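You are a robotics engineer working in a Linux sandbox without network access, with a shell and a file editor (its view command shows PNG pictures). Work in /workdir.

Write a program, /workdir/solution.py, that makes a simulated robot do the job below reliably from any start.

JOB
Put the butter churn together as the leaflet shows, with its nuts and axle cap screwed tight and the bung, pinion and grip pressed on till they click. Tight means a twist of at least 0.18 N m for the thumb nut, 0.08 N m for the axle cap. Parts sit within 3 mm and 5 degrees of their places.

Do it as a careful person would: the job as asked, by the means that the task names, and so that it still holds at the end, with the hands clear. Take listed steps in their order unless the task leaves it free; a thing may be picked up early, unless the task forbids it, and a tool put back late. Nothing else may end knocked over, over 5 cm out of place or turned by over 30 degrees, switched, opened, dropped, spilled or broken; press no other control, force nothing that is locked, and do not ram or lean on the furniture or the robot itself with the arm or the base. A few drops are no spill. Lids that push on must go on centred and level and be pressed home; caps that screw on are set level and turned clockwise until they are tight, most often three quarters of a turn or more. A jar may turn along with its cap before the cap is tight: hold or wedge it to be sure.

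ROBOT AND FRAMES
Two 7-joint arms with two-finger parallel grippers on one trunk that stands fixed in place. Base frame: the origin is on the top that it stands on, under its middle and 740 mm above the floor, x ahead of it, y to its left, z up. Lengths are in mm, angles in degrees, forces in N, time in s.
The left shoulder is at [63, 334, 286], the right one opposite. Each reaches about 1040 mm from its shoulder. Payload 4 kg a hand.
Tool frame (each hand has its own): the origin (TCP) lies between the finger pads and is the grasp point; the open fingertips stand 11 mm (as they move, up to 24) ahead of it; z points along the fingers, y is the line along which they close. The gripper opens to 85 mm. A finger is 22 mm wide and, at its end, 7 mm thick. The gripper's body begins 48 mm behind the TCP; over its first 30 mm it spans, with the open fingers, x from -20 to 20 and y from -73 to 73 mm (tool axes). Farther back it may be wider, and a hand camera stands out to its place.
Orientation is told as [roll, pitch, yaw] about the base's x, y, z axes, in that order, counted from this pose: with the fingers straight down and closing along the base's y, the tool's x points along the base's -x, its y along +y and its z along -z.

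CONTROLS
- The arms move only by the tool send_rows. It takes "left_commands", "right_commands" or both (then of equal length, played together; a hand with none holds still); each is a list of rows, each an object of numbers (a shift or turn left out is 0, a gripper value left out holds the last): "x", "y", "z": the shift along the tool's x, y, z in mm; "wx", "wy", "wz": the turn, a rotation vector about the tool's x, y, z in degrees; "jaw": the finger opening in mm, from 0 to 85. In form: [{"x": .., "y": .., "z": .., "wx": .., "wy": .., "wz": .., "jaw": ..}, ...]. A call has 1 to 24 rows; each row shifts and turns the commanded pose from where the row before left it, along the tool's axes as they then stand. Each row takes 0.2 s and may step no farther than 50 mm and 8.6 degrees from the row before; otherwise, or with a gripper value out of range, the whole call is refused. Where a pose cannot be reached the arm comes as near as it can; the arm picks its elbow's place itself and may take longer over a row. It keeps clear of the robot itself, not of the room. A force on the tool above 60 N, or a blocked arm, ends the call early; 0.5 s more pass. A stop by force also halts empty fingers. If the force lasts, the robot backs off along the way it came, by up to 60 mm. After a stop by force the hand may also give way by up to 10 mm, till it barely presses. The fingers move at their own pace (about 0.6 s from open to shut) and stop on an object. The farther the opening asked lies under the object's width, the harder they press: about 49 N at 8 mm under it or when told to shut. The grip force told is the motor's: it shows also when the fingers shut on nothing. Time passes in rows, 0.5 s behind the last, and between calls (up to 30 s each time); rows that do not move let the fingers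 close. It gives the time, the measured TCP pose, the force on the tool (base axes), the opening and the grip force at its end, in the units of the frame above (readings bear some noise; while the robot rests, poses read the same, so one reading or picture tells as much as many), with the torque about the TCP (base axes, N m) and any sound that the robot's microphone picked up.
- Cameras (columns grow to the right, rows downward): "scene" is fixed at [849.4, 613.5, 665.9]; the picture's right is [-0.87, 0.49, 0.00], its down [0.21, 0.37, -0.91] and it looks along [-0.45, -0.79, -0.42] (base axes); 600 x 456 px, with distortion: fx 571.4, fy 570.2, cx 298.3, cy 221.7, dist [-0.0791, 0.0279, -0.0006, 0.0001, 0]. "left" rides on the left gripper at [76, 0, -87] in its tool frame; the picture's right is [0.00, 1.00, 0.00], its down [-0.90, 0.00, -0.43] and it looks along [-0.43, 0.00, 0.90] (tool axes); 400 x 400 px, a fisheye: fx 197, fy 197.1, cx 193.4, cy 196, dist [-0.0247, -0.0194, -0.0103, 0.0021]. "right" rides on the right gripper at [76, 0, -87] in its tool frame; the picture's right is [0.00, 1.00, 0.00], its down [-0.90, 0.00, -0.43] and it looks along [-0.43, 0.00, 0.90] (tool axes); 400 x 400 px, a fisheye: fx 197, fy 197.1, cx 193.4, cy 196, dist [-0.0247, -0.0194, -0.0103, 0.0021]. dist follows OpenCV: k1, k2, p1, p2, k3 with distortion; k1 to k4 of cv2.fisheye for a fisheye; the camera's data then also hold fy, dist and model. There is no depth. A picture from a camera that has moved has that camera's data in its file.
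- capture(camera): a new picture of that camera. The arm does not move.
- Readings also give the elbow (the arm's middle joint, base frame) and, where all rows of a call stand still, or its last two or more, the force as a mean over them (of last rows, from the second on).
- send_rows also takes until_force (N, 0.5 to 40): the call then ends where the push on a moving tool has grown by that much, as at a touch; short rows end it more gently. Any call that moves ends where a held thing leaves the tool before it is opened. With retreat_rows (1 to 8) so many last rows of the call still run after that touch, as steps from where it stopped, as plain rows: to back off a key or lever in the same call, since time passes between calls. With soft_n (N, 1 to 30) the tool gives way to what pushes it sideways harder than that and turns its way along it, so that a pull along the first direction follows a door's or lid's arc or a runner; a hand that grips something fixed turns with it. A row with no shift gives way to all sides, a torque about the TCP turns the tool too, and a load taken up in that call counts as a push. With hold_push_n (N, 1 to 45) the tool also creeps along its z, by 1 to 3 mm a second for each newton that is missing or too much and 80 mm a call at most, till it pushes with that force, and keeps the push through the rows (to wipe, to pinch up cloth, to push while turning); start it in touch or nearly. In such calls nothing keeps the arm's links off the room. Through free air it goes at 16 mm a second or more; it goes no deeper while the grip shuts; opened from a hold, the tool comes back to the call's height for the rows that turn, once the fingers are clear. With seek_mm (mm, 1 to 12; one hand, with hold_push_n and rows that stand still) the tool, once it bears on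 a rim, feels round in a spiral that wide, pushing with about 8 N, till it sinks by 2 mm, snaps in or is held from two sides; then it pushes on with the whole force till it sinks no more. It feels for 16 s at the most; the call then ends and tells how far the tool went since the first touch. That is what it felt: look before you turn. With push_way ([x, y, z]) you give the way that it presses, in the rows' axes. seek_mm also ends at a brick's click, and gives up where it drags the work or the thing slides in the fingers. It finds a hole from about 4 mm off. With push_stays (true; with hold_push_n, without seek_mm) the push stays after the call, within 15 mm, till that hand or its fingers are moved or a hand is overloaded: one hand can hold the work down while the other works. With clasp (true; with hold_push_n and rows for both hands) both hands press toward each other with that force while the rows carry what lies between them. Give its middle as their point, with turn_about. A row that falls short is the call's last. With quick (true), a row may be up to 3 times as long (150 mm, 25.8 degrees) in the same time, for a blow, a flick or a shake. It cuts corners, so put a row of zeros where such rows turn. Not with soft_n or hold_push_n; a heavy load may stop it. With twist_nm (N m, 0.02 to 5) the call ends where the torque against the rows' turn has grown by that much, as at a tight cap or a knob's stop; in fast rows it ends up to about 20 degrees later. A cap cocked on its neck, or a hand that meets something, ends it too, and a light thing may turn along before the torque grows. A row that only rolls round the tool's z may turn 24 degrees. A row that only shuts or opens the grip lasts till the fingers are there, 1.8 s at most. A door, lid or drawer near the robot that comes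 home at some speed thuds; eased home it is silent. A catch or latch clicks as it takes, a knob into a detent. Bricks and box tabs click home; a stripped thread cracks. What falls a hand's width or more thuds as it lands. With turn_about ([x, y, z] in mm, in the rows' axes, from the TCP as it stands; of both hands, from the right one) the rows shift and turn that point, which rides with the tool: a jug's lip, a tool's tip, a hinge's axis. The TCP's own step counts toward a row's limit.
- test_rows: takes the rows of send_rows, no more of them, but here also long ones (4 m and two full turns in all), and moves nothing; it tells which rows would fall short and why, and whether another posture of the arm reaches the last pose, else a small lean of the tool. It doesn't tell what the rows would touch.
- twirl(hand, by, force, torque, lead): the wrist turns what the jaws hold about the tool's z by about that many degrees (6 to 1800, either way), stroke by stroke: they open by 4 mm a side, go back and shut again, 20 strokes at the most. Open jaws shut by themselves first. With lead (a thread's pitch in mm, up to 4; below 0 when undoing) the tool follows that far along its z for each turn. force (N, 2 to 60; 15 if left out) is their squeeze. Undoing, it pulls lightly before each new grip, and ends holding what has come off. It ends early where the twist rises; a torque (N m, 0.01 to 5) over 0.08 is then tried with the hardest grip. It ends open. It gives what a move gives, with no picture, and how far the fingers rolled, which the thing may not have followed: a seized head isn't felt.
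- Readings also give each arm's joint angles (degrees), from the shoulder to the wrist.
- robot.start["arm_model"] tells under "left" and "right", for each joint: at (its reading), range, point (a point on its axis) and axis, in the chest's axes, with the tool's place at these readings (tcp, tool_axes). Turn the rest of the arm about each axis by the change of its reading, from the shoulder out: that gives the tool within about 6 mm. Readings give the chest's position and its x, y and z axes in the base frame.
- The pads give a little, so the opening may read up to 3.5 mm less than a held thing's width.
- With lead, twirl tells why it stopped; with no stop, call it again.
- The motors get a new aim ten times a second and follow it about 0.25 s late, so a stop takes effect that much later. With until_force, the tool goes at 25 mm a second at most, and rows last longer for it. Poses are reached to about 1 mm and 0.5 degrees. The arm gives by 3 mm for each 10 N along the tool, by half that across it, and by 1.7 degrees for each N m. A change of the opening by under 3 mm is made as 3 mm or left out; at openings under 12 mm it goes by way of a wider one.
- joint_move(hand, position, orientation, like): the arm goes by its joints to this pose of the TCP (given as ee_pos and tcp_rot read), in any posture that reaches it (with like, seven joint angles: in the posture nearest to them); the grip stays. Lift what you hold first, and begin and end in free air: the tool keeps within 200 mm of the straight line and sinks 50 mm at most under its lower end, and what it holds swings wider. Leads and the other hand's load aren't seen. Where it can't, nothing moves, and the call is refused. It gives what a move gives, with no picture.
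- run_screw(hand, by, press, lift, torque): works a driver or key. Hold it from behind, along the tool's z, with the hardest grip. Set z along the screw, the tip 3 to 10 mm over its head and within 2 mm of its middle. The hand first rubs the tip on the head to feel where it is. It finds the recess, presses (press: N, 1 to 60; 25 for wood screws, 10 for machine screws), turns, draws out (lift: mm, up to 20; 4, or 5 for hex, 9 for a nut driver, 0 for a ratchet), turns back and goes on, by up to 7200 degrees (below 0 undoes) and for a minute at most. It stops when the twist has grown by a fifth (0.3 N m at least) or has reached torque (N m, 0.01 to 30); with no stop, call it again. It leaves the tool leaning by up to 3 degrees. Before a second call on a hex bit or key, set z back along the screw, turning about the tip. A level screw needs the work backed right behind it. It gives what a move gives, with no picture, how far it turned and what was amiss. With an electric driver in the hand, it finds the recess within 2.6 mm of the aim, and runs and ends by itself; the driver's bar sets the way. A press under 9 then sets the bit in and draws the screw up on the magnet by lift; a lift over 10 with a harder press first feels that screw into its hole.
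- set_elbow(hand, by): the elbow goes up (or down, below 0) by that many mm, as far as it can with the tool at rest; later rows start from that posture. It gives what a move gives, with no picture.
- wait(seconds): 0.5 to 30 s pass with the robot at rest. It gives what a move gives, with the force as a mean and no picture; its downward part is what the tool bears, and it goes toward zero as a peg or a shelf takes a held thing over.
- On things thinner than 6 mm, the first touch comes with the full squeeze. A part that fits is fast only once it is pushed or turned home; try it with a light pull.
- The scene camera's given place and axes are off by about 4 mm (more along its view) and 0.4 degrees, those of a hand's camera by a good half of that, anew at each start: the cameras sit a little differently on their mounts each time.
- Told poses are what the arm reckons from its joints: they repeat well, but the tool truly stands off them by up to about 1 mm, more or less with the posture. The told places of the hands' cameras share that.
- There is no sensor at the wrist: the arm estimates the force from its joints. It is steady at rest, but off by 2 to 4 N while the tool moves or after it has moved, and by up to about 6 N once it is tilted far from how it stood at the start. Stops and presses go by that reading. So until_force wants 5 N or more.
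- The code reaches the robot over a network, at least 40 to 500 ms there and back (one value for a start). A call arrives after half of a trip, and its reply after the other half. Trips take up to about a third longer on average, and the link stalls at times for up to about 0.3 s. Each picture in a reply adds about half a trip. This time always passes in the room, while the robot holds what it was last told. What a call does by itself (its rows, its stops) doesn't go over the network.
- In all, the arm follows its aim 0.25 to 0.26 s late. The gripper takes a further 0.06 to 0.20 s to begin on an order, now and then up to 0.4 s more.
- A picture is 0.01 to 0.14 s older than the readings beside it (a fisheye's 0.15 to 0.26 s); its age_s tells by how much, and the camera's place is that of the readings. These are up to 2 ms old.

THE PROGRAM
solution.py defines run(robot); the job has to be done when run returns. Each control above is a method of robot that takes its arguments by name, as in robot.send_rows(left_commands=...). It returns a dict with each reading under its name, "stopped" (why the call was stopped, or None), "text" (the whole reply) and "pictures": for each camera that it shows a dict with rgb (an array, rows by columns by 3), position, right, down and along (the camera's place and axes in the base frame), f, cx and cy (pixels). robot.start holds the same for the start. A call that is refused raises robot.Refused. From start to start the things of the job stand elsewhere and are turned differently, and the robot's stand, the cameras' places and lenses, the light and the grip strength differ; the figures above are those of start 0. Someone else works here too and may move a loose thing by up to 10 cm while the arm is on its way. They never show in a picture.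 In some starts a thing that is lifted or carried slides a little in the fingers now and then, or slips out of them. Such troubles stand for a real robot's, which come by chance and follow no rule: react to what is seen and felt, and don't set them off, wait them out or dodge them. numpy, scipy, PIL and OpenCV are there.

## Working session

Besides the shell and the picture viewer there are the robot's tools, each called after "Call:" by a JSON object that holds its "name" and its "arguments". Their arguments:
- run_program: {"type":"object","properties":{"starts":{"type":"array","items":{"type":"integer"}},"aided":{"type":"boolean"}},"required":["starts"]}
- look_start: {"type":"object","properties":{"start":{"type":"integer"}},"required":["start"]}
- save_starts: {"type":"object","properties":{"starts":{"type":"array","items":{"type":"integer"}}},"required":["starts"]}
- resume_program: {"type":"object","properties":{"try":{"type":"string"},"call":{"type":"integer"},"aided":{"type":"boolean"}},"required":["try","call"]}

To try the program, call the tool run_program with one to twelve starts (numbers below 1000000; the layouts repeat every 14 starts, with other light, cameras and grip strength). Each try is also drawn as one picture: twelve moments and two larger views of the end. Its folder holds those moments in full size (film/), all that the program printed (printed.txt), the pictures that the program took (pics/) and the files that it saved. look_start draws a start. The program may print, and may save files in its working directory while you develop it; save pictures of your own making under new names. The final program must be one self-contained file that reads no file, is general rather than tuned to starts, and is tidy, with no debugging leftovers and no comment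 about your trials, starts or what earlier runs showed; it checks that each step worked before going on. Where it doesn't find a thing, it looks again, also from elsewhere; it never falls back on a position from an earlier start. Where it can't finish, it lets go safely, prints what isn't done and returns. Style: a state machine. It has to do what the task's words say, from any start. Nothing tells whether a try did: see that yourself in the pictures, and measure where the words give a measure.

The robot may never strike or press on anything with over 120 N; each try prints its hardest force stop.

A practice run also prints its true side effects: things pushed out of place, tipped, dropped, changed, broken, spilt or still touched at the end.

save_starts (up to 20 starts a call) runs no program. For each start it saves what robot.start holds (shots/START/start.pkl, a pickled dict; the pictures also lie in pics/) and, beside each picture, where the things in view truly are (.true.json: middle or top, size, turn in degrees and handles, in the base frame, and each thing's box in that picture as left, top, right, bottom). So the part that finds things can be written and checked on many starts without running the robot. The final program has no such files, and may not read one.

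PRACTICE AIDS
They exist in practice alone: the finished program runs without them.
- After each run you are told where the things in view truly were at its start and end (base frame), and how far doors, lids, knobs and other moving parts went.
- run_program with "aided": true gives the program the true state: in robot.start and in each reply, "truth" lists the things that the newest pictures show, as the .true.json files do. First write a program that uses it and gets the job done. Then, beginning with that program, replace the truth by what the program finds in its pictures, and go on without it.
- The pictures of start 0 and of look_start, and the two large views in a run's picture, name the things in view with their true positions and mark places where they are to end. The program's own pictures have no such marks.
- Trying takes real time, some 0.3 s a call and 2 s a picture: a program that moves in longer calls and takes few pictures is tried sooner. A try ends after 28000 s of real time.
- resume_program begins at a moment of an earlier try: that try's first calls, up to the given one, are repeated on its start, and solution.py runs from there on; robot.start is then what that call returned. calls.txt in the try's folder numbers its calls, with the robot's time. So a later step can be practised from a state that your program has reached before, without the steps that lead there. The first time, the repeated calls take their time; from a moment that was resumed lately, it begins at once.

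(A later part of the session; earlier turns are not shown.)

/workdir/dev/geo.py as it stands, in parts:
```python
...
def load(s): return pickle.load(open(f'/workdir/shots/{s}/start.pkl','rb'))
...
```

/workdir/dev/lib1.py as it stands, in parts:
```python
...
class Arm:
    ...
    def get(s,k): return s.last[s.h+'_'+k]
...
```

```bash
cd /workdir; cat solution.py | head -120; ls runs | tail -20; cat dev/L dev/LL; cat dev/kin.py
```

```text
import numpy as np, time, pickle, os
from scipy.spatial.transform import Rotation as Rot
np.set_printoptions(precision=1,suppress=True,linewidth=200)
LOG=open('log.txt','w')
def log(*a): print(*a,file=LOG,flush=True)
R0=np.diag([-1.,1,-1])
def rot_of(rpy): return Rot.from_euler('xyz',rpy,degrees=True).as_matrix()@R0
def wrap(a): return (a+180)%360-180
def unit(a): return np.array([np.cos(np.radians(a)),np.sin(np.radians(a))])
def attitude(heading,lean=0):
    return Rot.from_euler('z',heading,degrees=True).as_matrix()@np.diag([1.,-1,-1])@Rot.from_euler('y',-lean,degrees=True).as_matrix()
def tip(w): return 11+np.sqrt(56.9**2-(w/2-5.5)**2)-43.2
class Arm:
    def __init__(s,robot,h):
        s.r=robot; s.h=h; s.last=robot.start; s.foot=np.array([60,330. if h=='left' else -330.]); s.sync()
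    def get(s,k): return s.last[s.h+'_'+k]
    @property
    def pos(s): return np.array(s.get('ee_pos'))
    @property
    def rot(s): return rot_of(s.get('tcp_rot'))
    def az(s,p): d=p[:2]-s.foot; return np.degrees(np.arctan2(d[1],d[0]))
    def sync(s):
        s.p,s.R=s.pos,s.rot
        y=s.R[:,1]; hd=np.degrees(np.arctan2(y[0],-y[1])); a=s.az(s.p); s.heading=a+wrap(hd-a)
        s.lean=-np.degrees(np.arcsin(s.R[2,0]))
    def show(s,tag=''):
        l=s.last; extra=[x for x in l['text'].split('\n') if not x.startswith(('time','left_','right_','chest','left joints','right joints'))]
        log(tag,l['time'],s.pos,s.get('tcp_rot'),'F',s.get('ft_force'),'T',s.get('wrist_torque'),'w',s.get('grip_width'),s.get('grasp_force'),extra or '')
    def send(s,rows,**k):
        for i in range(0,len(rows),24):
            s.last=s.r.send_rows(**{s.h+'_commands':rows[i:i+24]},**k)
            if s.last['stopped']: break
        if s.last['stopped'] or 'hold_push_n' in k or 'soft_n' in k: s.sync()
        return s.last
    def follow(s,poses,jaw=None,**k):
        rows=[]
        for p1,hd,ln in poses:
            R1=attitude(hd,ln); d=s.R.T@(p1-s.p); w=np.degrees(Rot.from_matrix(s.R.T@R1).as_rotvec())
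            r=dict(zip(('x','y','z','wx','wy','wz'),map(float,np.r_[d,w])))
            if jaw is not None: r['jaw']=jaw
            rows.append(r); s.p,s.R,s.heading,s.lean=np.array(p1),R1,hd,ln
        return s.send(rows,**k)
    def line(s,p0,h0,l0,p1,h1,l1,step=40,polar=False):
        if polar:
            r0,r1=np.linalg.norm(p0[:2]-s.foot),np.linalg.norm(p1[:2]-s.foot); a0,a1=s.az(p0),s.az(p1)
            L=np.linalg.norm([r1-r0,np.radians(a1-a0)*max(r0,r1),p1[2]-p0[2]])
            f=lambda t: np.r_[s.foot+(r0+(r1-r0)*t)*unit(a0+(a1-a0)*t),p0[2]+(p1[2]-p0[2])*t]
        else: L=np.linalg.norm(p1-p0); f=lambda t:p0+(p1-p0)*t
        n=int(max(1,np.ceil(L/step),np.ceil(np.hypot(h1-h0,l1-l0)/7.8)))
        return [(f(t),h0+(h1-h0)*t,l0+(l1-l0)*t) for t in np.arange(1,n+1)/n]
    def go(s,p1,heading=None,lean=None,step=40,jaw=None,tag='go',**k):
        p1=np.array(p1,float); h1=s.heading if heading is None else s.az(p1)+wrap(heading-s.az(p1)); l1=s.lean if lean is None else lean
        s.follow(s.line(s.p,s.heading,s.lean,p1,h1,l1,step),jaw,**k); s.show(f'{tag} {p1}'); return s.last
    def hop(s,p1,heading,lean=0,z=260,jaw=None):
        p1=np.array(p1,float); h1=s.az(p1)+wrap(heading-s.az(p1)); a=np.r_[s.p[:2],max(z,s.p[2])]; b=np.r_[p1[:2],max(z,p1[2])]
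        ps=s.line(s.p,s.heading,s.lean,a,s.heading,s.lean)+s.line(a,s.heading,s.lean,b,h1,lean,polar=True)+s.line(b,h1,lean,p1,h1,lean,30)
        s.follow(ps,jaw); s.show(f'hop {p1}')
    def jaw(s,w): s.send([{'jaw':w}]); s.show(f'jaw {w}')
    def wait(s,t=0.5): s.last=s.r.wait(seconds=t); s.show('wait')
    def push(s,n,rows=5,seek=None,**k):
        way=[float(v) for v in s.R.T@np.array([0,0,-1.])]
        if seek: k['seek_mm']=seek
        s.send([{}]*rows,hold_push_n=n,push_way=way,**k); s.show(f'push {n} seek {seek}')
    def pic(s,c=None):
        c=c or s.h; r=s.r.capture(camera=c)
        for t in r.get('truth',[]): 
            k=t['name'].split()[-1]; SEEN.setdefault(k,{})
        if 'truth' in r: learn(r['truth'])
        return r['pictures'][c]
SEEN={}
def learn(truth):
    d={}
    for t in truth: d.setdefault(t['name'].split()[-1],[]).append(t)
    SEEN.update(d)
def tell(*names):
    for n in names:
        for t in SEEN[n]: log('   TRUE',n,t['centre'],'yaw',t['yaw'],'tilt',t['tilt'],t['foot_top_z'],{k:v for k,v in t.items() if k not in('name','centre','yaw','tilt','foot_top_z','size','box')} or '')
def xy(n,i=0): return np.array(SEEN[n][i]['centre'][:2])
def base_frame():
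    t=SEEN['base'][0]; a=t['yaw']-90; c=np.array(t['centre'][:2])+8.6*unit(a)
    return lambda x,y: c+x*unit(a)+y*unit(a+90), a
def settle(A,p,hd=None,lean=None,local=np.zeros(3),tol=0.45,n=4):
    hd=A.heading if hd is None else hd; lean=A.lean if lean is None else lean
    Rt=attitude(hd,lean); p=np.array(p,float)
    for i in range(n):
        e=p-(A.pos+A.rot@local); ang=np.degrees(Rot.from_matrix(A.rot.T@Rt).magnitude())
        if np.linalg.norm(e[:2])<tol and abs(e[2])<1 and ang<0.7: break
        if np.linalg.norm(e)>2 or ang>0.7: A.sync(); A.follow(A.line(A.p,A.heading,A.lean,p-Rt@local,A.az(p)+wrap(hd-A.az(p)),lean))
        else: A.follow([(A.p+e,A.heading,A.lean)])
    log('   settled',i,p,p-(A.pos+A.rot@local),A.get('tcp_rot'))
def nearest(n,at):
    return min(SEEN[n],key=lambda t:np.linalg.norm(np.array(t['centre'][:2])-at))
def grab(A,n,at,hd,lean,zt,opening,off=(0,0),zhop=260,above=45):
    "fingertip (middle of its end) at height zt; returns the part's foot in tool axes"
    Rt=attitude(hd,lean)
    for k in range(3):
        t=nearest(n,at); at=np.array(t['centre'][:2])
        mid=np.r_[at+off,zt+8]; p=mid-Rt@[0,0,24.5-8]
        up=np.array([0,0,max(above,t['foot_top_z'][1]-zt+10)])
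        A.hop(p+up,hd,lean,z=zhop if k==0 else 0,jaw=opening); A.pic()
        if np.linalg.norm(np.array(nearest(n,at)['centre'][:2])-at)<1.5: break
    settle(A,p+up,hd,lean,tol=1)
    A.go(p,step=15); settle(A,p,hd,lean); A.jaw(0); A.pic(); t=nearest(n,at); log('   grabbed',t)
    return A.rot.T@(np.r_[t['centre'][:2],t['foot_top_z'][0]]-A.pos)
def over(A,local,target,hd,lean,zhop):
    p=np.array(target)-attitude(hd,lean)@local
    A.hop(p+[0,0,10],hd,lean,z=zhop); settle(A,np.array(target)+[0,0,10],hd,lean,local,tol=1); A.go(A.p-[0,0,10]); settle(A,target,hd,lean,local)
def down(A,d,step=2,f=6): A.go(A.p-[0,0,d],step=step,until_force=f,tag='down')
def leave(A,w,up=50): A.jaw(w); A.sync(); A.go(A.p+[0,0,up],step=15)
np.set_printoptions(precision=2)
def run(robot):
    L=Arm(robot,'left'); R=Arm(robot,'right')
    L.hop([330,130,330],-35,z=330); R.last=L.last; R.sync()
    pics=[]
    rng=np.random.default_rng(1)
    for gain,pause in ((0,0),(1,0),(1,2),(0.6,0),(1,0),(1,2),(0.6,0)):
        p=np.array([250,-380,235.])+rng.uniform(-20,20,3)*[1,1,0]
        R.hop([300,-480,300],-30,z=290); R.sync(); R.hop(p,0,z=290)
        if len(pics)<2: pics.append([robot.capture(camera='right')['pictures']['right']]); R.send([{}]); pics[-1].append(robot.capture(camera='right')['pictures']['right']); R.send([{}]*3); pics[-1].append(robot.capture(camera='right')['pictures']['right'])
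        out=[]
005_start8
006_start8
007_start8
008_start7
009_start7
010_start7
011_start7
012_start7
013_start7
014_start7
015_start100
015_start101
015_start102
015_start103
015_start104
015_start105
015_start106
015_start107
016_start100
016_start103
#!/bin/bash
d=$(ls -d /workdir/runs/${1:-}* | tail -1); cat $d/log.txt | sed 's/the force on the tool changed by as much as was asked; the commanded pose now lies on the row.s line as far along as the tool got/FORCE/; s/, / /g; s/  */ /g'; tail -1 $d/calls.txt
#!/bin/bash
/workdir/dev/L $1 | grep -v '^hop\|^go\|settled' | sed "s/'size': \[[^]]*\]//; s/'box': \[[^]]*\]//; s/(right hand): the force on the tool changed.*/FORCE/; s/'name': //; s/'centre': //; s/'foot_top_z': //"
import numpy as np
from scipy.spatial.transform import Rotation as Rot
R0=np.diag([-1.,1,-1])
def rot_of(rpy): return Rot.from_euler('xyz',rpy,degrees=True).as_matrix()@R0
def rpy_of(R): return Rot.from_matrix(R@R0.T).as_euler('xyz',degrees=True)
def axrot(a,t):
    x,y,z=a;c=np.cos(t);s=np.sin(t);C=1-c
    return np.array([[c+x*x*C,x*y*C-z*s,x*z*C+y*s],[y*x*C+z*s,c+y*y*C,y*z*C-x*s],[z*x*C-y*s,z*y*C+x*s,c+z*z*C]])
class Kin:
    def __init__(s,start,hand):
        m=start['arm_model'][hand]; A=np.array(start['chest axes']).T; o=np.array(start['chest position'])
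        s.q0=np.array(m['at']); s.lim=np.array(m['range']); s.pt=np.array(m['point'])@A.T+o; s.ax=np.array(m['axis'])@A.T
        s.ax/=np.linalg.norm(s.ax,axis=1,keepdims=True)
        s.tcp=A@np.array(m['tcp'])+o; s.R=A@np.array(m['tool_axes']).T
    def fk(s,q):
        R=np.eye(3);t=np.zeros(3);P=[];A=[]
        for i in range(7):
            P.append(R@s.pt[i]+t);A.append(R@s.ax[i])
            Ri=axrot(s.ax[i],np.radians(q[i]-s.q0[i])); t=t+R@(s.pt[i]-Ri@s.pt[i]); R=R@Ri
        return R@s.tcp+t,R@s.R,np.array(P),np.array(A)
    def ik(s,p,R,q,it=100,margin=2):
        q=np.array(q,float); lo=s.lim[:,0]+margin; hi=s.lim[:,1]-margin
        for _ in range(it):
            pp,RR,P,A=s.fk(q)
            e=np.r_[p-pp,300*Rot.from_matrix(R@RR.T).as_rotvec()]
            if np.linalg.norm(e)<0.05: break
            J=np.vstack([np.cross(A,pp-P).T,300*A.T])
            for k in range(3):
                d=J.T@np.linalg.solve(J@J.T+100*np.eye(6),e)
                b=((q<=lo+1e-6)&(d<0))|((q>=hi-1e-6)&(d>0))
                if not b.any(): break
                J[:,b]=0
            d=np.degrees(d); d*=min(1,15/max(abs(d).max(),1e-9)); q=np.clip(q+d,lo,hi)
        return q,np.linalg.norm(e)
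```

View /workdir/start0/pics/000_scene.png

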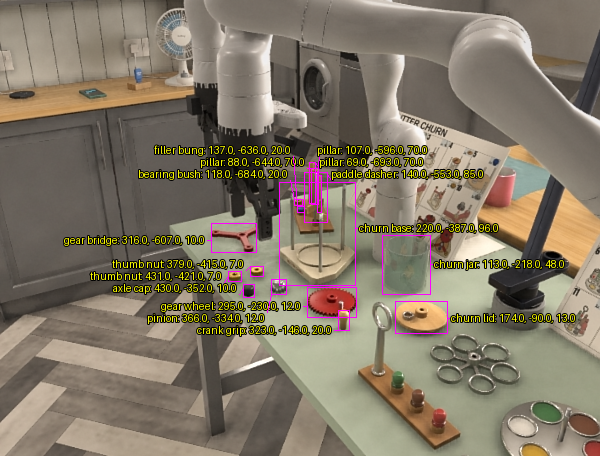

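```bash
cd /workdir; ls runs/009_start7 runs/015_start100; for r in 008 009 010 011 012 013 014; do f=$(ls runs/${r}_start7/*.py 2>/dev/null | head -1); echo "== $r $f"; [ -n "$f" ] && sed -n '/^def run/,$p' $f; done; f=$(ls runs/015_start100/*.py | head -1); sed -n '/^def run/,$p' $f
```

```text
runs/009_start7:
calls.txt
film
film.png
log.txt
pics
printed.txt
solution.py

runs/015_start100:
calls.txt
data.pkl
film
film.png
log.txt
pics
printed.txt
solution.py
== 008 runs/008_start7/solution.py
def run(robot):
    learn(robot.start['truth']); R=Arm(robot,'right'); L=Arm(robot,'left')
    R.hop([330,-400,300],-15)
    def ok(p,hd,lean):
        p0,R1=R.p,R.R; rows=[]
        for p1,Rn in [(np.array([p[0]+60,p[1],300.]),attitude(hd,lean)),(np.array(p,float),attitude(hd,lean))]:
            rows.append(dict(zip(('x','y','z','wx','wy','wz'),map(float,np.r_[R1.T@(p1-p0),np.degrees(Rot.from_matrix(R1.T@Rn).as_rotvec())])))); p0,R1=p1,Rn
        return 'every row' in robot.test_rows(right_commands=rows)['text']
    for z,lean in [(203,0),(260,0),(340,0),(147,10),(147,20),(30,15)]:
        out=[]
        for rel in [-135,-90,-60,-30,0,30,60,90,135] if z==203 else [-60,0,60]:
            lo,hi=60,260
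            while hi-lo>6:
                m=(lo+hi)/2
                if ok([*(R.foot+m*unit(-15)),z],-15+rel,lean): hi=m
                else: lo=m
            out.append((rel,round(hi)))
        log(z,lean,out)
    R.hop([420,-580,40],-30,jaw=20)
    for w in (20,0,50,85):
        R.jaw(w); R.go([420,-580,0],step=2,until_force=6); log('model',tip(w)); R.wait(); R.go([420,-580,35])
    B,a=base_frame(); tell('base')
    R.hop([*B(36,0),55],a,15,jaw=0)
    R.go([*B(36,0),30],step=2,until_force=6)
    R.go(R.p+[0,0,0.5])
    R.go([*B(92,0),R.p[2]],step=4)
    R.go([*B(80,0),R.p[2]],step=4)
    R.go([*B(80,0),260]); R.pic(); tell('base')
    R.hop([300,-560,280],-45,0,jaw=30)
== 009 runs/009_start7/solution.py
def run(robot):
    R=Arm(robot,'right'); L=Arm(robot,'left'); R.pic('scene')
    B,a=base_frame(); J=xy('jar')
    hd=0; off=46.3*unit(hd+90)
    L.hop([*(J+off),150],hd,0,z=280,jaw=25); L.pic()
    L.go([*(J+off),95-28+24.5],step=15); L.wait()
    L.jaw(0); L.wait(); L.pic(); tell('jar')
    L.go(L.p+[0,0,30],step=10); L.wait(); L.pic(); tell('jar')
    z=L.p[2]
    L.go([*(B(-13,31)+75*unit(a+121)+off),z],step=20); L.pic(); tell('jar')
    L.go([*(B(-13,31)+off),z],step=15)
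    L.go([*(B(0,0)+off),z],step=15); L.pic(); tell('jar','base'); log(B(0,0))
    L.go(L.p-[0,0,20],step=2,until_force=6); L.pic(); tell('jar')
    L.push(12,seek=4); L.pic(); tell('jar')
    L.jaw(22); L.go(L.p+[0,0,90],step=20); L.pic(); tell('jar','base')
    L.hop([330,0,300],-60,0,z=220)
    D=xy('dasher'); hd=R.az(D)
    R.hop([*D,159-22+24.5],hd,0,z=230,jaw=25); R.jaw(0); R.wait(); R.pic(); tell('dasher')
    R.go(R.p+[0,0,25],step=5); R.wait(); R.pic(); tell('dasher')
    R.hop([*B(0,0),200],a,0,z=360); R.pic(); tell('dasher')
    R.go([*B(0,0),160],step=2,until_force=6); R.pic(); tell('dasher')
    R.push(10,seek=4); R.pic(); tell('dasher')
    R.jaw(25); R.go(R.p+[0,0,40]); R.pic(); tell('dasher','jar')
    D=xy('lid'); hd=SEEN['lid'][0]['yaw']-90
    R.hop([*D,60],hd,0,z=260,jaw=40); R.pic()
    R.go([*D,25],step=2,until_force=6); R.go(R.p+[0,0,1.5])
    R.jaw(0); R.wait(); R.pic(); tell('lid'); z0=R.pos[2]
    R.go(R.p+[0,0,25],step=10); R.wait()
    S=xy('dasher')
    R.hop([*S,z0+182],a,0,z=260); R.pic(); tell('lid','dasher')
    R.go([*S,z0+100],step=3,until_force=6); R.pic(); tell('lid','dasher')
== 010 runs/010_start7/solution.py
def run(robot):
    R=Arm(robot,'right'); L=Arm(robot,'left'); R.pic('scene')
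    B,a=base_frame()
    hd=0; off=46.3*unit(hd+90)
    loc=grab(L,'jar',xy('jar'),hd,0,95-28,25,off)
    L.go(L.p+[0,0,30],step=10); L.wait(); L.pic(); tell('jar')
    z=L.p[2]
    L.go([*(B(-13,31)+55*unit(a+121)+off),z],step=20); L.pic(); tell('jar')
    L.go([*(B(-13,31)+off),z],step=15)
    L.go([*(B(0,0)+off),z],step=15); settle(L,[*B(0,0),30],hd,0,loc); L.pic(); tell('jar','base'); log(B(0,0))
    down(L,20); L.pic(); tell('jar')
    L.push(12,seek=4); L.pic(); tell('jar')
    leave(L,22,90); L.pic(); tell('jar','base')
    L.hop([330,0,300],-60,0,z=220)
    D=xy('dasher'); hd=R.az(D)
    loc=grab(R,'dasher',D,hd,0,159-22,25)
    R.go(R.p+[0,0,25],step=5)
    over(R,loc,[*xy('jar'),40],a,0,360); R.pic(); tell('dasher')
    down(R,30); R.pic(); tell('dasher')
    R.push(10,seek=4); R.pic(); tell('dasher')
    leave(R,25); R.pic(); tell('dasher','jar')
    hd=SEEN['lid'][0]['yaw']-90
    loc=grab(R,'lid',xy('lid'),hd,0,11.5,40)
    R.go(R.p+[0,0,25],step=10)
    tell('dasher'); over(R,loc,[*xy('dasher'),182],a,0,260); R.pic(); tell('lid','dasher')
    down(R,90,3); R.pic(); tell('lid','dasher')
== 011 runs/011_start7/solution.py
def run(robot):
    R=Arm(robot,'right') if 'right_ee_pos' in robot.start else None
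    if R is None:
        robot.start=robot.wait(seconds=0.5); R=Arm(robot,'right')
    R.pic('scene'); B,a=base_frame()
    leave(R,40,70)
    hd=SEEN['bung'][0]['yaw']-90
    loc=grab(R,'bung',xy('bung'),hd,8,21,36,above=60)
    R.go(R.p+[0,0,25],step=5)
    F=xy('lid')+32*unit(SEEN['lid'][0]['yaw']-90)
    over(R,loc,[*F,140],a,8,260); R.pic(); tell('bung')
    down(R,30); R.pic(); tell('bung')
    R.push(15); R.pic(); tell('bung')
    R.push(30); R.pic(); tell('bung')
    R.push(45); R.pic(); tell('bung')
    leave(R,36,80); R.pic('scene'); tell('bung','lid')
    P=sorted([np.array(t['centre'][:2]) for t in SEEN['pillar']],key=lambda p:p[1])
    for p,(x,y,top),lean in zip(P,[(-64,0,192),(38,62,165),(38,-62,165)],[12,0,0]):
        loc=grab(R,'pillar',p,R.az(p),lean,115,34)
        R.go(R.p+[0,0,45],step=5); R.pic()
        over(R,loc,[*B(x,y),top+8],a,lean,350); R.pic(); log(nearest('pillar',B(x,y)))
        down(R,40,3); R.pic(); log(nearest('pillar',B(x,y)))
        if R.last['stopped']: R.push(10,seek=4)
        down(R,150,7); R.pic(); log(nearest('pillar',B(x,y)))
        leave(R,34,90)
    R.pic('scene'); t=SEEN['bridge'][0]; hd=t['yaw']-90
    loc=grab(R,'bridge',xy('bridge'),hd,0,1.5,34,(13.5-30)*unit(hd)); hub=loc+[13.5,0,0]
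    R.go(R.p+[0,0,25],step=5); R.pic()
    over(R,hub,[*B(0,0),200],a,0,260); R.pic(); tell('bridge')
    down(R,70,3); R.pic(); tell('bridge')
== 012 runs/012_start7/solution.py
def run(robot):
    robot.start=robot.wait(seconds=0.5); R=Arm(robot,'right')
    R.pic('scene'); B,a=base_frame()
    rear=R.R.T@(np.r_[B(-64.5,0),170]-R.p)
    R.send([{}]*2+[{'wz':w} for w in [0.5]*3+[-0.5]*6+[0.5]*3],hold_push_n=8,turn_about=[float(v) for v in rear]); R.show('wiggle'); R.pic(); tell('bridge')
    down(R,30); R.pic(); tell('bridge','dasher')
    leave(R,34,80)
    hd=SEEN['bush'][0]['yaw']-90
    loc=grab(R,'bush',xy('bush'),hd,0,21.5,36,above=60)
    R.go(R.p+[0,0,25],step=5); R.pic(); tell('dasher')
    over(R,loc,[*xy('dasher'),183],a,0,260); R.pic(); tell('bush')
    down(R,50,2.5); R.pic(); tell('bush')
    R.push(10); R.pic(); tell('bush','dasher','jar')
    R.push(20); R.pic(); tell('bush')
    leave(R,36,80); R.pic('scene'); tell('bush','lid','jar','dasher')
    for p,y in zip([np.array(t['centre'][:2]) for t in SEEN['nut']],[62.2,-62.2]):
        loc=grab(R,'nut',p,R.az(p),0,3,42)
        R.go(R.p+[0,0,25],step=5); T=np.array(nearest('pillar',B(37.4,y))['centre'][:2])
        over(R,loc,[*T,170],a,0,260); R.pic(); log(nearest('nut',T))
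        down(R,25); R.pic(); log(nearest('nut',T))
        R.push(6); R.pic(); log(nearest('nut',T))
        R.last=robot.twirl(hand='right',by=1080,force=25,torque=0.3,lead=1.5); R.show('twirl'); R.sync(); R.pic(); log(nearest('nut',T)); tell('base')
        leave(R,42,80)
== 013 runs/013_start7/solution.py
def run(robot):
    robot.start=robot.wait(seconds=0.5); R=Arm(robot,'right')
    R.pic('scene'); B,a=base_frame()
    T=np.array(nearest('nut',B(38,62))['centre'][:2])
    R.hop([*T,181.5],a+30,0,z=240,jaw=42); settle(R,[*T,181.5]); R.jaw(0)
    def turn(w,n):
        for i in range(n):
            R.send([{'wz':w},{},{}]); R.pic(); t=nearest('nut',T)
            log(w,'hand yaw',R.get('tcp_rot')[2],'Tz',R.get('wrist_torque')[2],'nut',t['yaw'],t['foot_top_z'][0],[x for x in R.last['text'].split('\n') if 'heard' in x])
    turn(-1,3); turn(1,3); turn(2,4); turn(6,10)
    leave(R,42,80)
    loc=grab(R,'pinion',xy('pinion'),R.az(xy('pinion')),0,12.5,36)
    R.go(R.p+[0,0,25],step=5); R.pic('scene')
    over(R,loc,[*xy('dasher'),183],a,0,260); R.pic(); tell('pinion')
    down(R,30); R.pic(); tell('pinion','dasher')
    for f in (15,30,45): R.push(f); R.pic(); tell('pinion','dasher')
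    leave(R,36,80); R.pic('scene'); tell('pinion','dasher','wheel')
    hd=SEEN['wheel'][0]['yaw']-90
    loc=grab(R,'wheel',xy('wheel'),hd,0,9.5,36)
    R.go(R.p+[0,0,25],step=5); T=np.array(nearest('pillar',B(-64,0))['centre'][:2])
    over(R,loc,[*T,200],a,0,260); R.pic(); tell('wheel')
    down(R,50); R.pic(); tell('wheel','pinion')
== 014 runs/014_start7/solution.py
def run(robot):
    robot.start=robot.wait(seconds=0.5); R=Arm(robot,'right')
    R.pic('scene'); B,a=base_frame()
    R.push(6); R.pic(); tell('wheel','pinion')
    R.push(8,seek=2); R.pic(); tell('wheel','pinion')
    R.send([{}]*2+[{'wz':w} for w in [1]*5+[-1]*10+[1]*5],hold_push_n=6); R.show('wiggle'); R.pic(); tell('wheel','pinion','dasher')
    R.send([{'wz':2}]*5); R.show('turn'); R.pic(); tell('wheel','pinion','dasher')
    R.send([{'wz':-2}]*5); R.show('turn'); R.pic(); tell('wheel','pinion','dasher')
    leave(R,34,60); R.pic('scene'); tell('wheel')
    T=np.array(nearest('nut',B(38,62))['centre'][:2])
    R.hop([*T,181.5],a,0,z=250,jaw=42); settle(R,[*T,181.5])
    for k in range(2):
        R.last=robot.twirl(hand='right',by=720,force=25,torque=0.3,lead=1.25); R.show('twirl'); R.sync(); R.pic(); log(nearest('nut',T)); tell('base')
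        if R.last['stopped']: break
    R.go(R.p,a+30); R.jaw(0)
    def turn(w,n,name):
        for i in range(n):
            R.send([{'wz':w},{},{}]); R.pic(); t=nearest(name,T)
            log(w,'hand yaw',R.get('tcp_rot')[2],'Tz',R.get('wrist_torque')[2],name,t['yaw'],t['foot_top_z'][0],[x for x in R.last['text'].split('\n') if 'heard' in x])
    turn(1,2,'nut'); turn(3,8,'nut')
    leave(R,42,80); R.pic('scene')
    loc=grab(R,'cap',xy('cap'),R.az(xy('cap')),0,6,38)
    R.go(R.p+[0,0,25],step=5); T=xy('wheel')
    over(R,loc,[*T,199],a,0,260); R.pic(); tell('cap')
    down(R,25); R.pic(); tell('cap')
    R.push(6); R.pic(); tell('cap')
    for k in range(4):
        R.last=robot.twirl(hand='right',by=720,force=25,torque=0.15,lead=1.25); R.show('twirl'); R.sync(); R.pic(); tell('cap','wheel')
        if R.last['stopped']: break
    R.go(R.p,a+30); R.jaw(0); turn(1,2,'cap'); turn(3,6,'cap')
    leave(R,38,60); R.pic('scene')
    loc=grab(R,'grip',xy('grip'),R.az(xy('grip')),0,20,36)
    R.go(R.p+[0,0,25],step=5); T=xy('wheel')+35*unit(SEEN['wheel'][0]['yaw'])
    over(R,loc,[*T,192],a+60,0,280); R.pic(); tell('grip','wheel')
    down(R,35); R.pic(); tell('grip')
    for f in (8,15,30,45): R.push(f); R.pic(); tell('grip','wheel')
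    leave(R,36,60); R.pic('scene'); tell('grip','wheel','cap','pinion')
def run(robot):
    L=Arm(robot,'left'); R=Arm(robot,'right'); learn(robot.start.get('truth',[]))
    L.hop([330,130,330],-35,z=330); R.last=L.last; R.sync()
    def stand(A,az,r,z,rel=0,tag=''):
        A.hop(np.r_[A.foot+r*unit(az),z],az+rel,z=z); A.sync(); shot(A,tag)
    stand(R,-62,215,290,0,'survey'); stand(R,-10,215,290,-55,'survey'); stand(R,-10,215,290,0,'survey'); stand(R,-10,215,290,55,'survey'); stand(R,38,235,290,0,'survey')
    b=np.array(SEEN['base'][0]['centre'][:2])
    R.hop(np.r_[b+[10,0],225],0,z=290); R.sync(); shot(R,'base')
    def above(n,t,hd):
        c=np.array(t['centre'][:2]); z=t['foot_top_z'][1]+55
        if n in('bung','bush'): z=165
        elif np.linalg.norm(c-b)<175: z=215
        R.hop(np.r_[c,z],hd,z=250,jaw=45); R.sync(); shot(R,n)
    for n in ('lid','wheel','grip','cap','pinion','nut','bridge'):
        for t in list(SEEN.get(n,[])):
            c=np.array(t['centre']); above(n,t,R.az(c) if n!='bridge' else t['yaw']-90)
    yaw=SEEN['pillar'][0]['yaw']
    for n in ('bung','dasher'): above(n,SEEN[n][0],yaw-90 if n=='bung' else -90)
    R.hop([250,-620,330],-55,z=330); L.last=R.last; L.sync()
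    for p,h in (([190,-150,280],-60),([190,-150,280],0),([190,-150,280],40)):
        L.hop(p,h,z=280); L.sync(); shot(L,'lsurvey')
    j=np.array(SEEN['jar'][0]['centre'][:2])
    L.hop(np.r_[j+[0,46],150],0,z=200,jaw=35); L.sync(); shot(L,'jar')
    L.go(L.p+[0,0,80])
```

```bash
cd /workdir; python3 - <<'E'
import json,glob,numpy as np
for s in range(14):
    seen={}
    for f in glob.glob(f'shots/{s}/**/*.true.json',recursive=True):
        d=json.load(open(f))
        d=d if isinstance(d,list) else d.get('things',d)
        for t in d:
            seen[(t['name'],tuple(t['centre']))]=t
    out=[]
    for (n,c),t in sorted(seen.items()):
        if n in ['axle cap', 'bearing bush', 'churn base', 'churn jar', 'churn lid', 'crank grip', 'filler bung', 'gear bridge', 'gear wheel', 'paddle dasher', 'pinion', 'thumb nut']:
            k=n.split()[-1]
            out.append(f"{k}({c[0]:.0f},{c[1]:.0f}{','+str(round(t['yaw']-90)) if k in('base','lid','bridge','wheel','dasher') else ''})")
    print(s,' '.join(out))
E
```

```text
0 cap(430,-352) bush(118,-684) base(220,-387,1) jar(113,-218) lid(174,-90,-11) grip(323,-146) bung(137,-636) bridge(316,-607,18) wheel(295,-230,0) dasher(140,-553,24) pinion(366,-334) nut(379,-415) nut(431,-421)
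1 cap(412,-359) bush(80,-685) base(209,-387,3) jar(110,-191) lid(245,-103,-2) grip(395,-216) bung(93,-635) bridge(362,-648,6) wheel(295,-230,0) dasher(86,-553,31) pinion(418,-427) nut(336,-489) nut(364,-332)
2 cap(424,-318) bush(104,-691) base(210,-395,0) jar(93,-204) lid(246,-104,3) grip(371,-218) bung(125,-643) bridge(295,-607,-11) wheel(246,-236,-6) dasher(132,-561,21) pinion(350,-361) nut(361,-487) nut(381,-417)
3 cap(391,-246) bush(79,-630) base(227,-389,-5) jar(170,-225) lid(185,-96,-20) grip(328,-111) bung(79,-578) bridge(270,-645,34) wheel(295,-230,0) dasher(53,-500,44) pinion(346,-320) nut(387,-501) nut(418,-383)
4 cap(400,-239) bush(131,-659) base(209,-391,1) jar(119,-204) lid(283,-103,-17) grip(391,-143) bung(110,-611) bridge(365,-643,7) wheel(258,-236,2) dasher(54,-551,69) pinion(382,-364) nut(322,-515) nut(374,-432)
5 cap(417,-327) bush(108,-690) base(210,-395,0) jar(81,-206) lid(215,-98,10) grip(369,-252) bung(119,-640) bridge(262,-644,5) wheel(288,-233,3) dasher(109,-558,32) pinion(427,-414) nut(322,-525) nut(326,-356)
6 cap(432,-306) bush(141,-692) base(203,-387,4) jar(80,-207) lid(175,-83,-8) grip(435,-234) bung(140,-640) bridge(287,-650,-24) wheel(295,-230,0) dasher(112,-563,46) pinion(369,-356) nut(237,-512) nut(407,-475)
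7 cap(404,-239) bush(133,-649) base(212,-386,5) jar(92,-205) lid(200,-78,1) grip(375,-183) bung(109,-602) bridge(356,-642,-1) wheel(295,-230,0) dasher(49,-545,72) pinion(391,-365) nut(326,-528) nut(392,-493)
8 cap(378,-225) bush(184,-620) base(210,-345,0) jar(83,-178) lid(153,-41,8) grip(307,-68) bung(178,-568) bridge(298,-611,-8) wheel(275,-187,3) dasher(142,-494,52) pinion(400,-279) nut(323,-477) nut(336,-287)
9 cap(386,-268) bush(105,-693) base(210,-395,0) jar(83,-196) lid(261,-102,18) grip(382,-177) bung(115,-642) bridge(303,-646,-1) wheel(300,-240,-1) dasher(102,-560,34) pinion(332,-330) nut(239,-524) nut(350,-413)
10 cap(402,-284) bush(135,-651) base(231,-388,5) jar(76,-202) lid(313,-96,-5) grip(383,-233) bung(119,-601) bridge(273,-640,-6) wheel(295,-230,0) dasher(69,-536,63) pinion(378,-361) nut(358,-489) nut(422,-443)
11 cap(385,-266) bush(120,-663) base(225,-387,-5) jar(103,-190) lid(240,-95,2) grip(405,-207) bung(112,-611) bridge(315,-633,24) wheel(295,-230,0) dasher(74,-538,53) pinion(371,-333) nut(358,-424) nut(420,-439)
12 cap(352,-395) bush(100,-685) base(210,-395,0) jar(89,-208) lid(271,-105,15) grip(403,-255) bung(119,-637) bridge(317,-599,-12) wheel(236,-240,-4) dasher(123,-554,23) pinion(340,-317) nut(347,-456) nut(427,-472)
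13 cap(393,-240) bush(112,-672) base(217,-388,-5) jar(101,-206) lid(233,-88,-12) grip(386,-177) bung(103,-621) bridge(259,-596,5) wheel(295,-230,0) dasher(64,-548,54) pinion(365,-331) nut(361,-435) nut(418,-475)
```

```bash
cd /workdir; grep -v '^hop\|^go' runs/008_start7/log.txt | cut -c1-260 | head -30; grep '^go' runs/008_start7/log.txt | tail -5 | cut -c1-200; dev/LL 010 | cut -c1-230 | grep -v grabbed | head -50
```

```text
203 0 [(-135, 110), (-90, 126), (-60, 113), (-30, 104), (0, 107), (30, 104), (60, 113), (90, 126), (135, 110)]
260 0 [(-60, 110), (0, 76), (60, 110)]
340 0 [(-60, 76), (0, 63), (60, 76)]
147 10 [(-60, 132), (0, 110), (60, 129)]
147 20 [(-60, 110), (0, 79), (60, 107)]
30 15 [(-60, 179), (0, 151), (60, 182)]
jaw 20 16.8 [ 419.8 -580.4   40. ] [0.1, 0.1, 150.2] F [-0.4, -1.4, 0.4] T [0.29, -0.07, 0.0] w 20.0 0.1 
model 24.521777123076802
wait 19.6 [ 420.2 -580.1   33.9] [0.1, 0.1, 150.2] F [0.1, -0.8, 1.6] T [0.13, 0.0, 0.03] w 20.0 0.1 
jaw 0 21.3 [ 420.4 -579.9   34.8] [0.1, 0.1, 149.7] F [-0.3, -0.5, 1.1] T [0.0, -0.05, -0.03] w 0.0 32.2 
model 24.43355895579934
wait 23.6 [ 420.5 -580.1   34. ] [0.1, 0.1, 149.7] F [-0.6, -0.7, 0.9] T [0.04, -0.02, 0.03] w 0.0 32.1 
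jaw 50 25.5 [ 419.1 -580.    34.6] [-0.4, 0.1, 150.1] F [0.0, -0.9, 0.5] T [0.06, 0.0, -0.04] w 50.4 0.1 
model 21.25427952933235
wait 28.1 [ 419.3 -580.3   30.9] [-0.3, 0.1, 150.1] F [-1.4, -1.1, 1.2] T [0.26, -0.09, -0.04] w 50.4 0.0 
jaw 85 30.0 [ 419.8 -579.2   34.8] [0.2, 0.1, 150.1] F [-1.5, -0.2, 0.1] T [0.05, -0.17, 0.07] w 85.3 0.1 
model 11.027421852338122
wait 33.7 [ 419.6 -580.    20.4] [0.2, 0.1, 150.1] F [-1.4, 0.5, 2.0] T [0.1, -0.18, -0.08] w 85.3 0.3 
   TRUE base [212.0, -386.0, 96.0] yaw 95.0 tilt 0 [0.0, 192.0] 
   TRUE base [245.0, -382.0, 96.0] yaw 95.0 tilt 0 [0.0, 192.0] 
go [ 256.4 -382.1   30. ] 41.1 [ 257.5 -382.3   45.9] [-0.1, -14.8, -175.1] F [0.2, -0.1, 2.3] T [0.1, -0.14, 0.06] w 0.0 31.0 ["stopped in row 7 (right hand): the force on the tool changed by as much
go [ 257.5 -382.3   46.4] 41.9 [ 257.6 -382.3   45.9] [-0.1, -14.8, -175.0] F [0.0, 0.0, 2.2] T [0.11, -0.16, 0.07] w 0.0 30.7 
go [ 312.2 -377.2   46.4] 45.2 [ 297.5 -376.7   48.5] [-0.3, -16.9, -175.2] F [-23.5, -2.2, 13.3] T [-0.18, 0.19, -0.1] w 0.0 29.7 
go [ 300.3 -378.3   46.4] 46.5 [ 298.1 -377.3   47.4] [-0.3, -15.2, -175.1] F [-6.6, 1.7, 4.5] T [-0.04, -0.19, 0.13] w 0.0 31.4 
go [ 300.3 -378.3  260. ] 48.3 [ 300.7 -378.1  259.5] [-0.2, -14.5, -175.0] F [-0.2, -1.9, 0.2] T [0.3, -0.03, -0.03] w 0.0 31.8 
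jaw 0 67.9 [ 167.5 -191.7 91.9] [0.0 0.0 179.9] F [-0.1 0.3 -0.5] T [-0.13 0.14 0.01] w 5.2 38.2 
wait 70.1 [ 167. -191.7 121.3] [0.1 0.1 180.0] F [-0.5 0.4 -4.3] T [0.13 0.07 0.18] w 5.2 38.0 
 TRUE jar [167.0 -237.0 77.0] yaw 95.0 tilt 0 [29.0 124.0] 
 TRUE jar [206.0 -306.0 77.0] yaw 95.0 tilt 0 [29.0 124.0] 
 TRUE jar [254.0 -382.0 77.0] yaw 95.0 tilt 0 [30.0 125.0] 
 TRUE base [245.0 -382.0 96.0] yaw 95.0 tilt 0 [0.0 192.0] 
[ 253.6 -381.3]
down [ 253.8 -335.4 101.9] 79.8 [ 254. -335.7 112.2] [0.3 0.0 180.0] F [-0.3 1.5 -1.1] T [-0.09 0.05 0.13] w 5.2 38.1 ["stopped in row 8 (left hand): the force on the tool changed by as much as was asked; the commanded pose now li
 TRUE jar [254.0 -381.0 68.0] yaw 95.0 tilt 0 [20.0 115.0] 
push 12 seek 4 97.0 [ 255.2 -335.1 112. ] [0.1 0.4 177.3] F [1.8 -0.6 4.1] T [0.16 -0.17 0.21] w 5.2 38.9 ['the left tool went since the first touch: [0.9 0.8 0.1]']
 TRUE jar [253.0 -380.0 68.0] yaw 93.0 tilt 0 [20.0 116.0] 
jaw 22 98.8 [ 255.3 -334.9 112.1] [0.0 0.3 177.3] F [-1.5 -0.2 -0.1] T [0.12 -0.2 0.07] w 22.1 0.0 
 TRUE jar [254.0 -380.0 68.0] yaw 93.0 tilt 0 [20.0 115.0] 
 TRUE base [245.0 -382.0 96.0] yaw 95.0 tilt 0 [0.0 192.0] 
jaw 0 112.2 [ 48.4 -545.1 161.6] [0.2 0.1 87.2] F [-0.1 -0.4 1.3] T [0.0 -0.08 0.03] w 7.5 39.8 
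 TRUE dasher [256.0 -381.0 115.0] yaw -100.0 tilt 0 [41.0 190.0] 
down [ 255.4 -381.4 162.8] 126.2 [ 254.5 -380.9 177.4] [0.1 -0.1 -175.1] F [-1.7 -1.0 0.7] T [0.15 -0.22 0.02] w 7.5 39.9 ["stopped in row 10 FORCE
 TRUE dasher [255.0 -381.0 101.0] yaw -100.0 tilt 0 [26.0 175.0] 
push 10 seek 4 143.4 [ 255.2 -382.3 176.8] [-0.3 0.3 -176.1] F [1.9 2.2 9.1] T [-0.07 0.2 0.09] w 7.5 39.5 ['the right tool went since the first touch: [0.0 -1.2 -0.9]']
 TRUE dasher [255.0 -381.0 101.0] yaw -100.0 tilt 1 [25.0 176.0] 
jaw 25 145.0 [ 255.1 -382.1 176.7] [-0.3 0.3 -176.0] F [1.3 0.8 0.9] T [-0.21 0.2 0.1] w 24.7 0.0 
 TRUE dasher [255.0 -381.0 101.0] yaw -100.0 tilt 0 [26.0 175.0] 
 TRUE jar [254.0 -380.0 68.0] yaw 93.0 tilt 0 [20.0 115.0] 
jaw 0 155.8 [200.2 -78.3 35.9] [-0.3 0.1 -179.0] F [-1.8 -0.4 3.0] T [0.08 -0.18 0.11] w 23.9 39.9 
 TRUE dasher [255.0 -381.0 101.0] yaw -100.0 tilt 0 [26.0 175.0] 
 TRUE lid [255.0 -381.0 194.0] yaw 95.0 tilt 0 [181.0 206.0] 
 TRUE dasher [255.0 -381.0 101.0] yaw -100.0 tilt 0 [26.0 175.0] 
down [ 254.9 -380.8 128.3] 171.9 [ 254.8 -381.2 145. ] [-0.2 0.0 -174.9] F [-0.1 0.7 1.2] T [-0.31 0.14 0.03] w 23.9 39.5 ["stopped in row 3 FORCE
 TRUE lid [255.0 -381.0 122.0] yaw 95.0 tilt 0 [109.0 134.0] 
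 TRUE dasher [255.0 -380.0 101.0] yaw -100.0 tilt 0 [26.0 175.0] 
252 172.0 s capture
```

```bash
cd /workdir; dev/LL 014 | cut -c1-250 | grep -v 'grabbed\|hand yaw' | head -70; cat /tmp/t5.py
```

```text
push 6 seek None 603.2 [ 190. -386.7 208.8] [-0.2 -0.1 -175.2] F [-4.0 1.1 -0.3] T [0.25 -0.29 0.06] w 22.1 39.3 
 TRUE wheel [190.0 -387.0 187.0] yaw 95.0 tilt 0 [175.0 199.0] 
 TRUE pinion [256.0 -381.0 171.0] yaw 113.0 tilt 0 [159.0 182.0] 
push 8 seek 2 610.5 [ 189.4 -385.5 193. ] [1.0 0.6 -175.2] F [1.8 -8.2 0.1] T [0.36 0.06 -0.07] w 22.1 39.6 ['the right tool went since the first touch: [-0.5 1.3 0.2]' 'stopped in row 5 (right hand): it sank and bears again or is held from two sides
 TRUE wheel [190.0 -386.0 171.0] yaw 95.0 tilt 1 [158.0 185.0] 
 TRUE pinion [256.0 -381.0 171.0] yaw 115.0 tilt 0 [159.0 182.0] 
wiggle 615.6 [ 189.5 -385.5 192.9] [0.9 0.4 -175.1] F [1.0 -6.9 2.0] T [0.04 0.12 0.03] w 22.1 39.7 
 TRUE wheel [190.0 -386.0 171.0] yaw 95.0 tilt 1 [158.0 184.0] 
 TRUE pinion [255.0 -381.0 171.0] yaw 116.0 tilt 0 [159.0 182.0] 
 TRUE dasher [255.0 -381.0 101.0] yaw -96.0 tilt 0 [26.0 175.0] 
turn 617.2 [ 189.5 -385.5 193. ] [1.0 0.6 174.9] F [2.1 -6.0 2.1] T [0.17 0.28 0.07] w 22.1 38.9 
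 TRUE wheel [190.0 -386.0 171.0] yaw 85.0 tilt 1 [158.0 185.0] 
 TRUE pinion [256.0 -382.0 171.0] yaw 144.0 tilt 1 [159.0 182.0] 
 TRUE dasher [256.0 -382.0 101.0] yaw -69.0 tilt 1 [26.0 176.0] 
turn 618.8 [ 189.4 -385.4 193. ] [1.1 0.5 -175.5] F [1.5 -5.7 2.2] T [-0.03 0.13 -0.08] w 22.1 39.7 
 TRUE wheel [190.0 -386.0 171.0] yaw 94.0 tilt 1 [158.0 185.0] 
 TRUE pinion [255.0 -380.0 171.0] yaw 132.0 tilt 0 [159.0 182.0] 
 TRUE dasher [255.0 -381.0 101.0] yaw -80.0 tilt 0 [26.0 175.0] 
jaw 34 620.3 [ 189.7 -385.9 192.9] [1.1 0.6 -175.5] F [1.5 -1.3 -0.5] T [-0.11 0.09 -0.08] w 34.1 0.3 
 TRUE wheel [190.0 -386.0 171.0] yaw 95.0 tilt 0 [159.0 183.0] 
twirl 686.5 [ 285.7 -316.5 178.5] [-0.3 0.0 -175.1] F [1.2 0.4 -0.3] T [-0.01 0.14 0.05] w 41.1 0.0 ['fingers rolled: 720.0' 'strokes: 6']
{'thumb nut' [286.0 -316.0 159.0]  'yaw': -99.0 'tilt': 0 [152.0 166.0]}
 TRUE base [245.0 -382.0 96.0] yaw 95.0 tilt 0 [0.0 192.0] 
twirl 730.6 [ 285.3 -316.9 176.3] [-0.4 -0.6 88.0] F [-0.3 1.3 -0.1] T [-0.12 -0.01 0.07] w 41.1 0.1 ['fingers rolled: 481.0' 'strokes: 5' 'stopped: the twist at the wrist rose to the torque asked for']
{'thumb nut' [286.0 -316.0 157.0]  'yaw': 103.0 'tilt': 0 [150.0 164.0]}
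 TRUE base [245.0 -382.0 96.0] yaw 95.0 tilt 0 [0.0 192.0] 
jaw 0 735.7 [ 285.3 -316.8 176.2] [0.1 -0.7 -144.8] F [0.0 -1.0 -1.7] T [0.26 0.04 -0.05] w 27.6 40.5 
jaw 42 751.1 [ 285.1 -316.7 176.5] [0.3 -0.6 -170.8] F [0.3 0.6 1.7] T [-0.01 -0.04 -0.02] w 41.6 0.0 
jaw 0 760.3 [ 403.5 -239.1 29.9] [0.2 0.2 -165.3] F [1.0 -1.0 0.6] T [0.18 0.11 0.02] w 23.1 39.7 
 TRUE cap [189.0 -386.0 208.0] yaw 80.0 tilt 0 [198.0 217.0] 
down [ 189.6 -386.1 203.9] 769.0 [ 189.6 -386. 212.9] [0.2 -0.2 -174.8] F [0.4 -0.8 0.8] T [0.12 -0.05 0.0] w 23.1 39.6 ["stopped in row 11 FORCE
 TRUE cap [190.0 -386.0 193.0] yaw 80.0 tilt 0 [183.0 202.0] 
push 6 seek None 770.6 [ 189.6 -386. 212.9] [0.2 -0.2 -174.8] F [-0.9 -0.4 6.4] T [0.14 0.0 -0.01] w 23.1 40.1 
 TRUE cap [190.0 -386.0 193.0] yaw 80.0 tilt 0 [183.0 202.0] 
twirl 829.4 [ 189. -386. 211.1] [0.2 -0.4 -175.5] F [0.5 0.5 -0.3] T [-0.01 0.02 0.03] w 35.1 0.1 ['fingers rolled: 720.0' 'strokes: 6']
 TRUE cap [190.0 -386.0 190.0] yaw 79.0 tilt 0 [181.0 200.0] 
 TRUE wheel [189.0 -386.0 171.0] yaw 94.0 tilt 0 [159.0 183.0] 
twirl 894.6 [ 190. -385.8 207.6] [0.9 -0.3 -175.4] F [-0.4 -1.8 -0.5] T [0.3 -0.1 -0.03] w 35.6 0.1 ['fingers rolled: 701.0' 'strokes: 7' 'stopped: the twist at the wrist rose to the torque asked for']
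 TRUE cap [190.0 -386.0 188.0] yaw 81.0 tilt 0 [178.0 197.0] 
 TRUE wheel [189.0 -386.0 171.0] yaw 94.0 tilt 0 [159.0 183.0] 
jaw 0 897.2 [ 190. -385.9 207.5] [0.1 -0.1 -145.1] F [-0.2 1.6 0.1] T [-0.07 -0.06 -0.07] w 23.1 39.8 
jaw 38 907.9 [ 189.1 -385.9 207.5] [0.1 -0.1 -165.0] F [-0.1 0.6 0.8] T [0.07 0.0 -0.09] w 38.0 0.1 
jaw 0 918.4 [ 374.6 -183.5 44.8] [-0.1 -0.3 -154.9] F [0.1 1.4 0.7] T [-0.19 0.0 -0.03] w 19.5 40.1 
 TRUE grip [187.0 -351.0 212.0] yaw 133.0 tilt 0 [192.0 232.0] 
 TRUE wheel [189.0 -386.0 171.0] yaw 94.0 tilt 0 [159.0 183.0] 
down [ 186.4 -351.9 201.8] 928.3 [ 187.7 -352.2 211.1] [-0.2 0.1 -115.2] F [0.8 -1.3 2.2] T [0.33 0.13 -0.05] w 19.5 40.0 ['heard: snap' "stopped in row 16 FORCE
 TRUE grip [188.0 -352.0 186.0] yaw 134.0 tilt 2 [166.0 207.0] 
push 8 seek None 929.9 [ 187.6 -351.7 210.8] [0.0 0.0 -115.2] F [0.8 -0.8 7.2] T [0.22 0.18 -0.07] w 19.5 39.9 
 TRUE grip [188.0 -351.0 186.0] yaw 134.0 tilt 2 [166.0 207.0] 
 TRUE wheel [189.0 -386.0 171.0] yaw 93.0 tilt 2 [157.0 186.0] 
push 15 seek None 931.6 [ 187.7 -351.6 210.2] [0.1 0.2 -115.2] F [-1.2 1.7 16.1] T [0.28 0.13 -0.11] w 19.5 39.5 
 TRUE grip [188.0 -351.0 186.0] yaw 134.0 tilt 3 [165.0 206.0] 
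 TRUE wheel [189.0 -386.0 172.0] yaw 93.0 tilt 3 [156.0 187.0] 
push 30 seek None 933.2 [ 187.7 -351.2 205.5] [0.2 0.2 -115.3] F [-3.1 -0.7 25.8] T [0.36 -0.09 -0.09] w 19.2 39.3 
 TRUE grip [188.0 -351.0 186.0] yaw 139.0 tilt 3 [165.0 206.0] 
 TRUE wheel [189.0 -386.0 172.0] yaw 93.0 tilt 3 [156.0 187.0] 
push 45 seek None 934.9 [ 189. -347.1 191. ] [-0.1 0.3 -114.8] F [-2.9 18.6 38.1] T [-0.28 0.28 0.0] w 19.2 39.9 
 TRUE grip [188.0 -349.0 187.0] yaw 132.0 tilt 2 [167.0 207.0] 
 TRUE wheel [183.0 -383.0 172.0] yaw 82.0 tilt 2 [158.0 186.0] 
jaw 36 936.9 [ 188.7 -344.8 192.5] [-0.1 0.1 -115.0] F [0.3 -1.5 1.8] T [0.23 -0.07 -0.04] w 36.4 0.0 
 TRUE grip [188.0 -345.0 187.0] yaw 134.0 tilt 0 [167.0 207.0] 
 TRUE wheel [185.0 -379.0 171.0] yaw 84.0 tilt 0 [159.0 183.0] 
 TRUE cap [185.0 -379.0 188.0] yaw 76.0 tilt 0 [178.0 197.0] 
 TRUE pinion [250.0 -378.0 171.0] yaw 141.0 tilt 0 [159.0 182.0] 
638 938.3 s capture
exec(open('/workdir/dev/tune.py').read().split("if __name__")[0])
import time
kinds=sys.argv[1].split(',')
R={}
for st in range(100,108):
    for hand in ('right','left'):
        D=[d for d in data('015',st) if d['hand']==hand and 'survey' in d['tag']]; mount=np.zeros(6); S=[sight(d,mount) for d in D]
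        B=[b for d in D for b in true_bodies(d['truth'])]
        for k in kinds:
            if hand=='left' and k!='jar': continue
            t=time.time(); out=[]
            for sc,b in search(S,k,foot=11 if k in('bung','bush') else 0)[:2]:
                tb=min([q for q in B if q.kind==k],key=lambda q:span(q.origin,b.origin)); e0=span(tb.origin,b.origin); y0=wrap(b.yaw-tb.yaw)
                sh=measure(S,b,[]); e=span(tb.origin,b.origin)
                out.append((f'OK {sc:.2f}/{sh:.2f} e{e0:.0f}>{e:.1f}'+(f' y{y0:.0f}>{wrap(b.yaw-tb.yaw):.1f}' if k in('base','rack','bridge','lid','wheel') else '')) if e0<15 else f'no {sc:.2f}/{sh:.2f}@{b.origin[0]:.0f},{b.origin[1]:.0f}')
            R.setdefault(k+hand[0],[]).append(f'{st} '+' | '.join(out)+f' {time.time()-t:.1f}s')
for k,v in R.items(): print(k); print('\n'.join(v))
```

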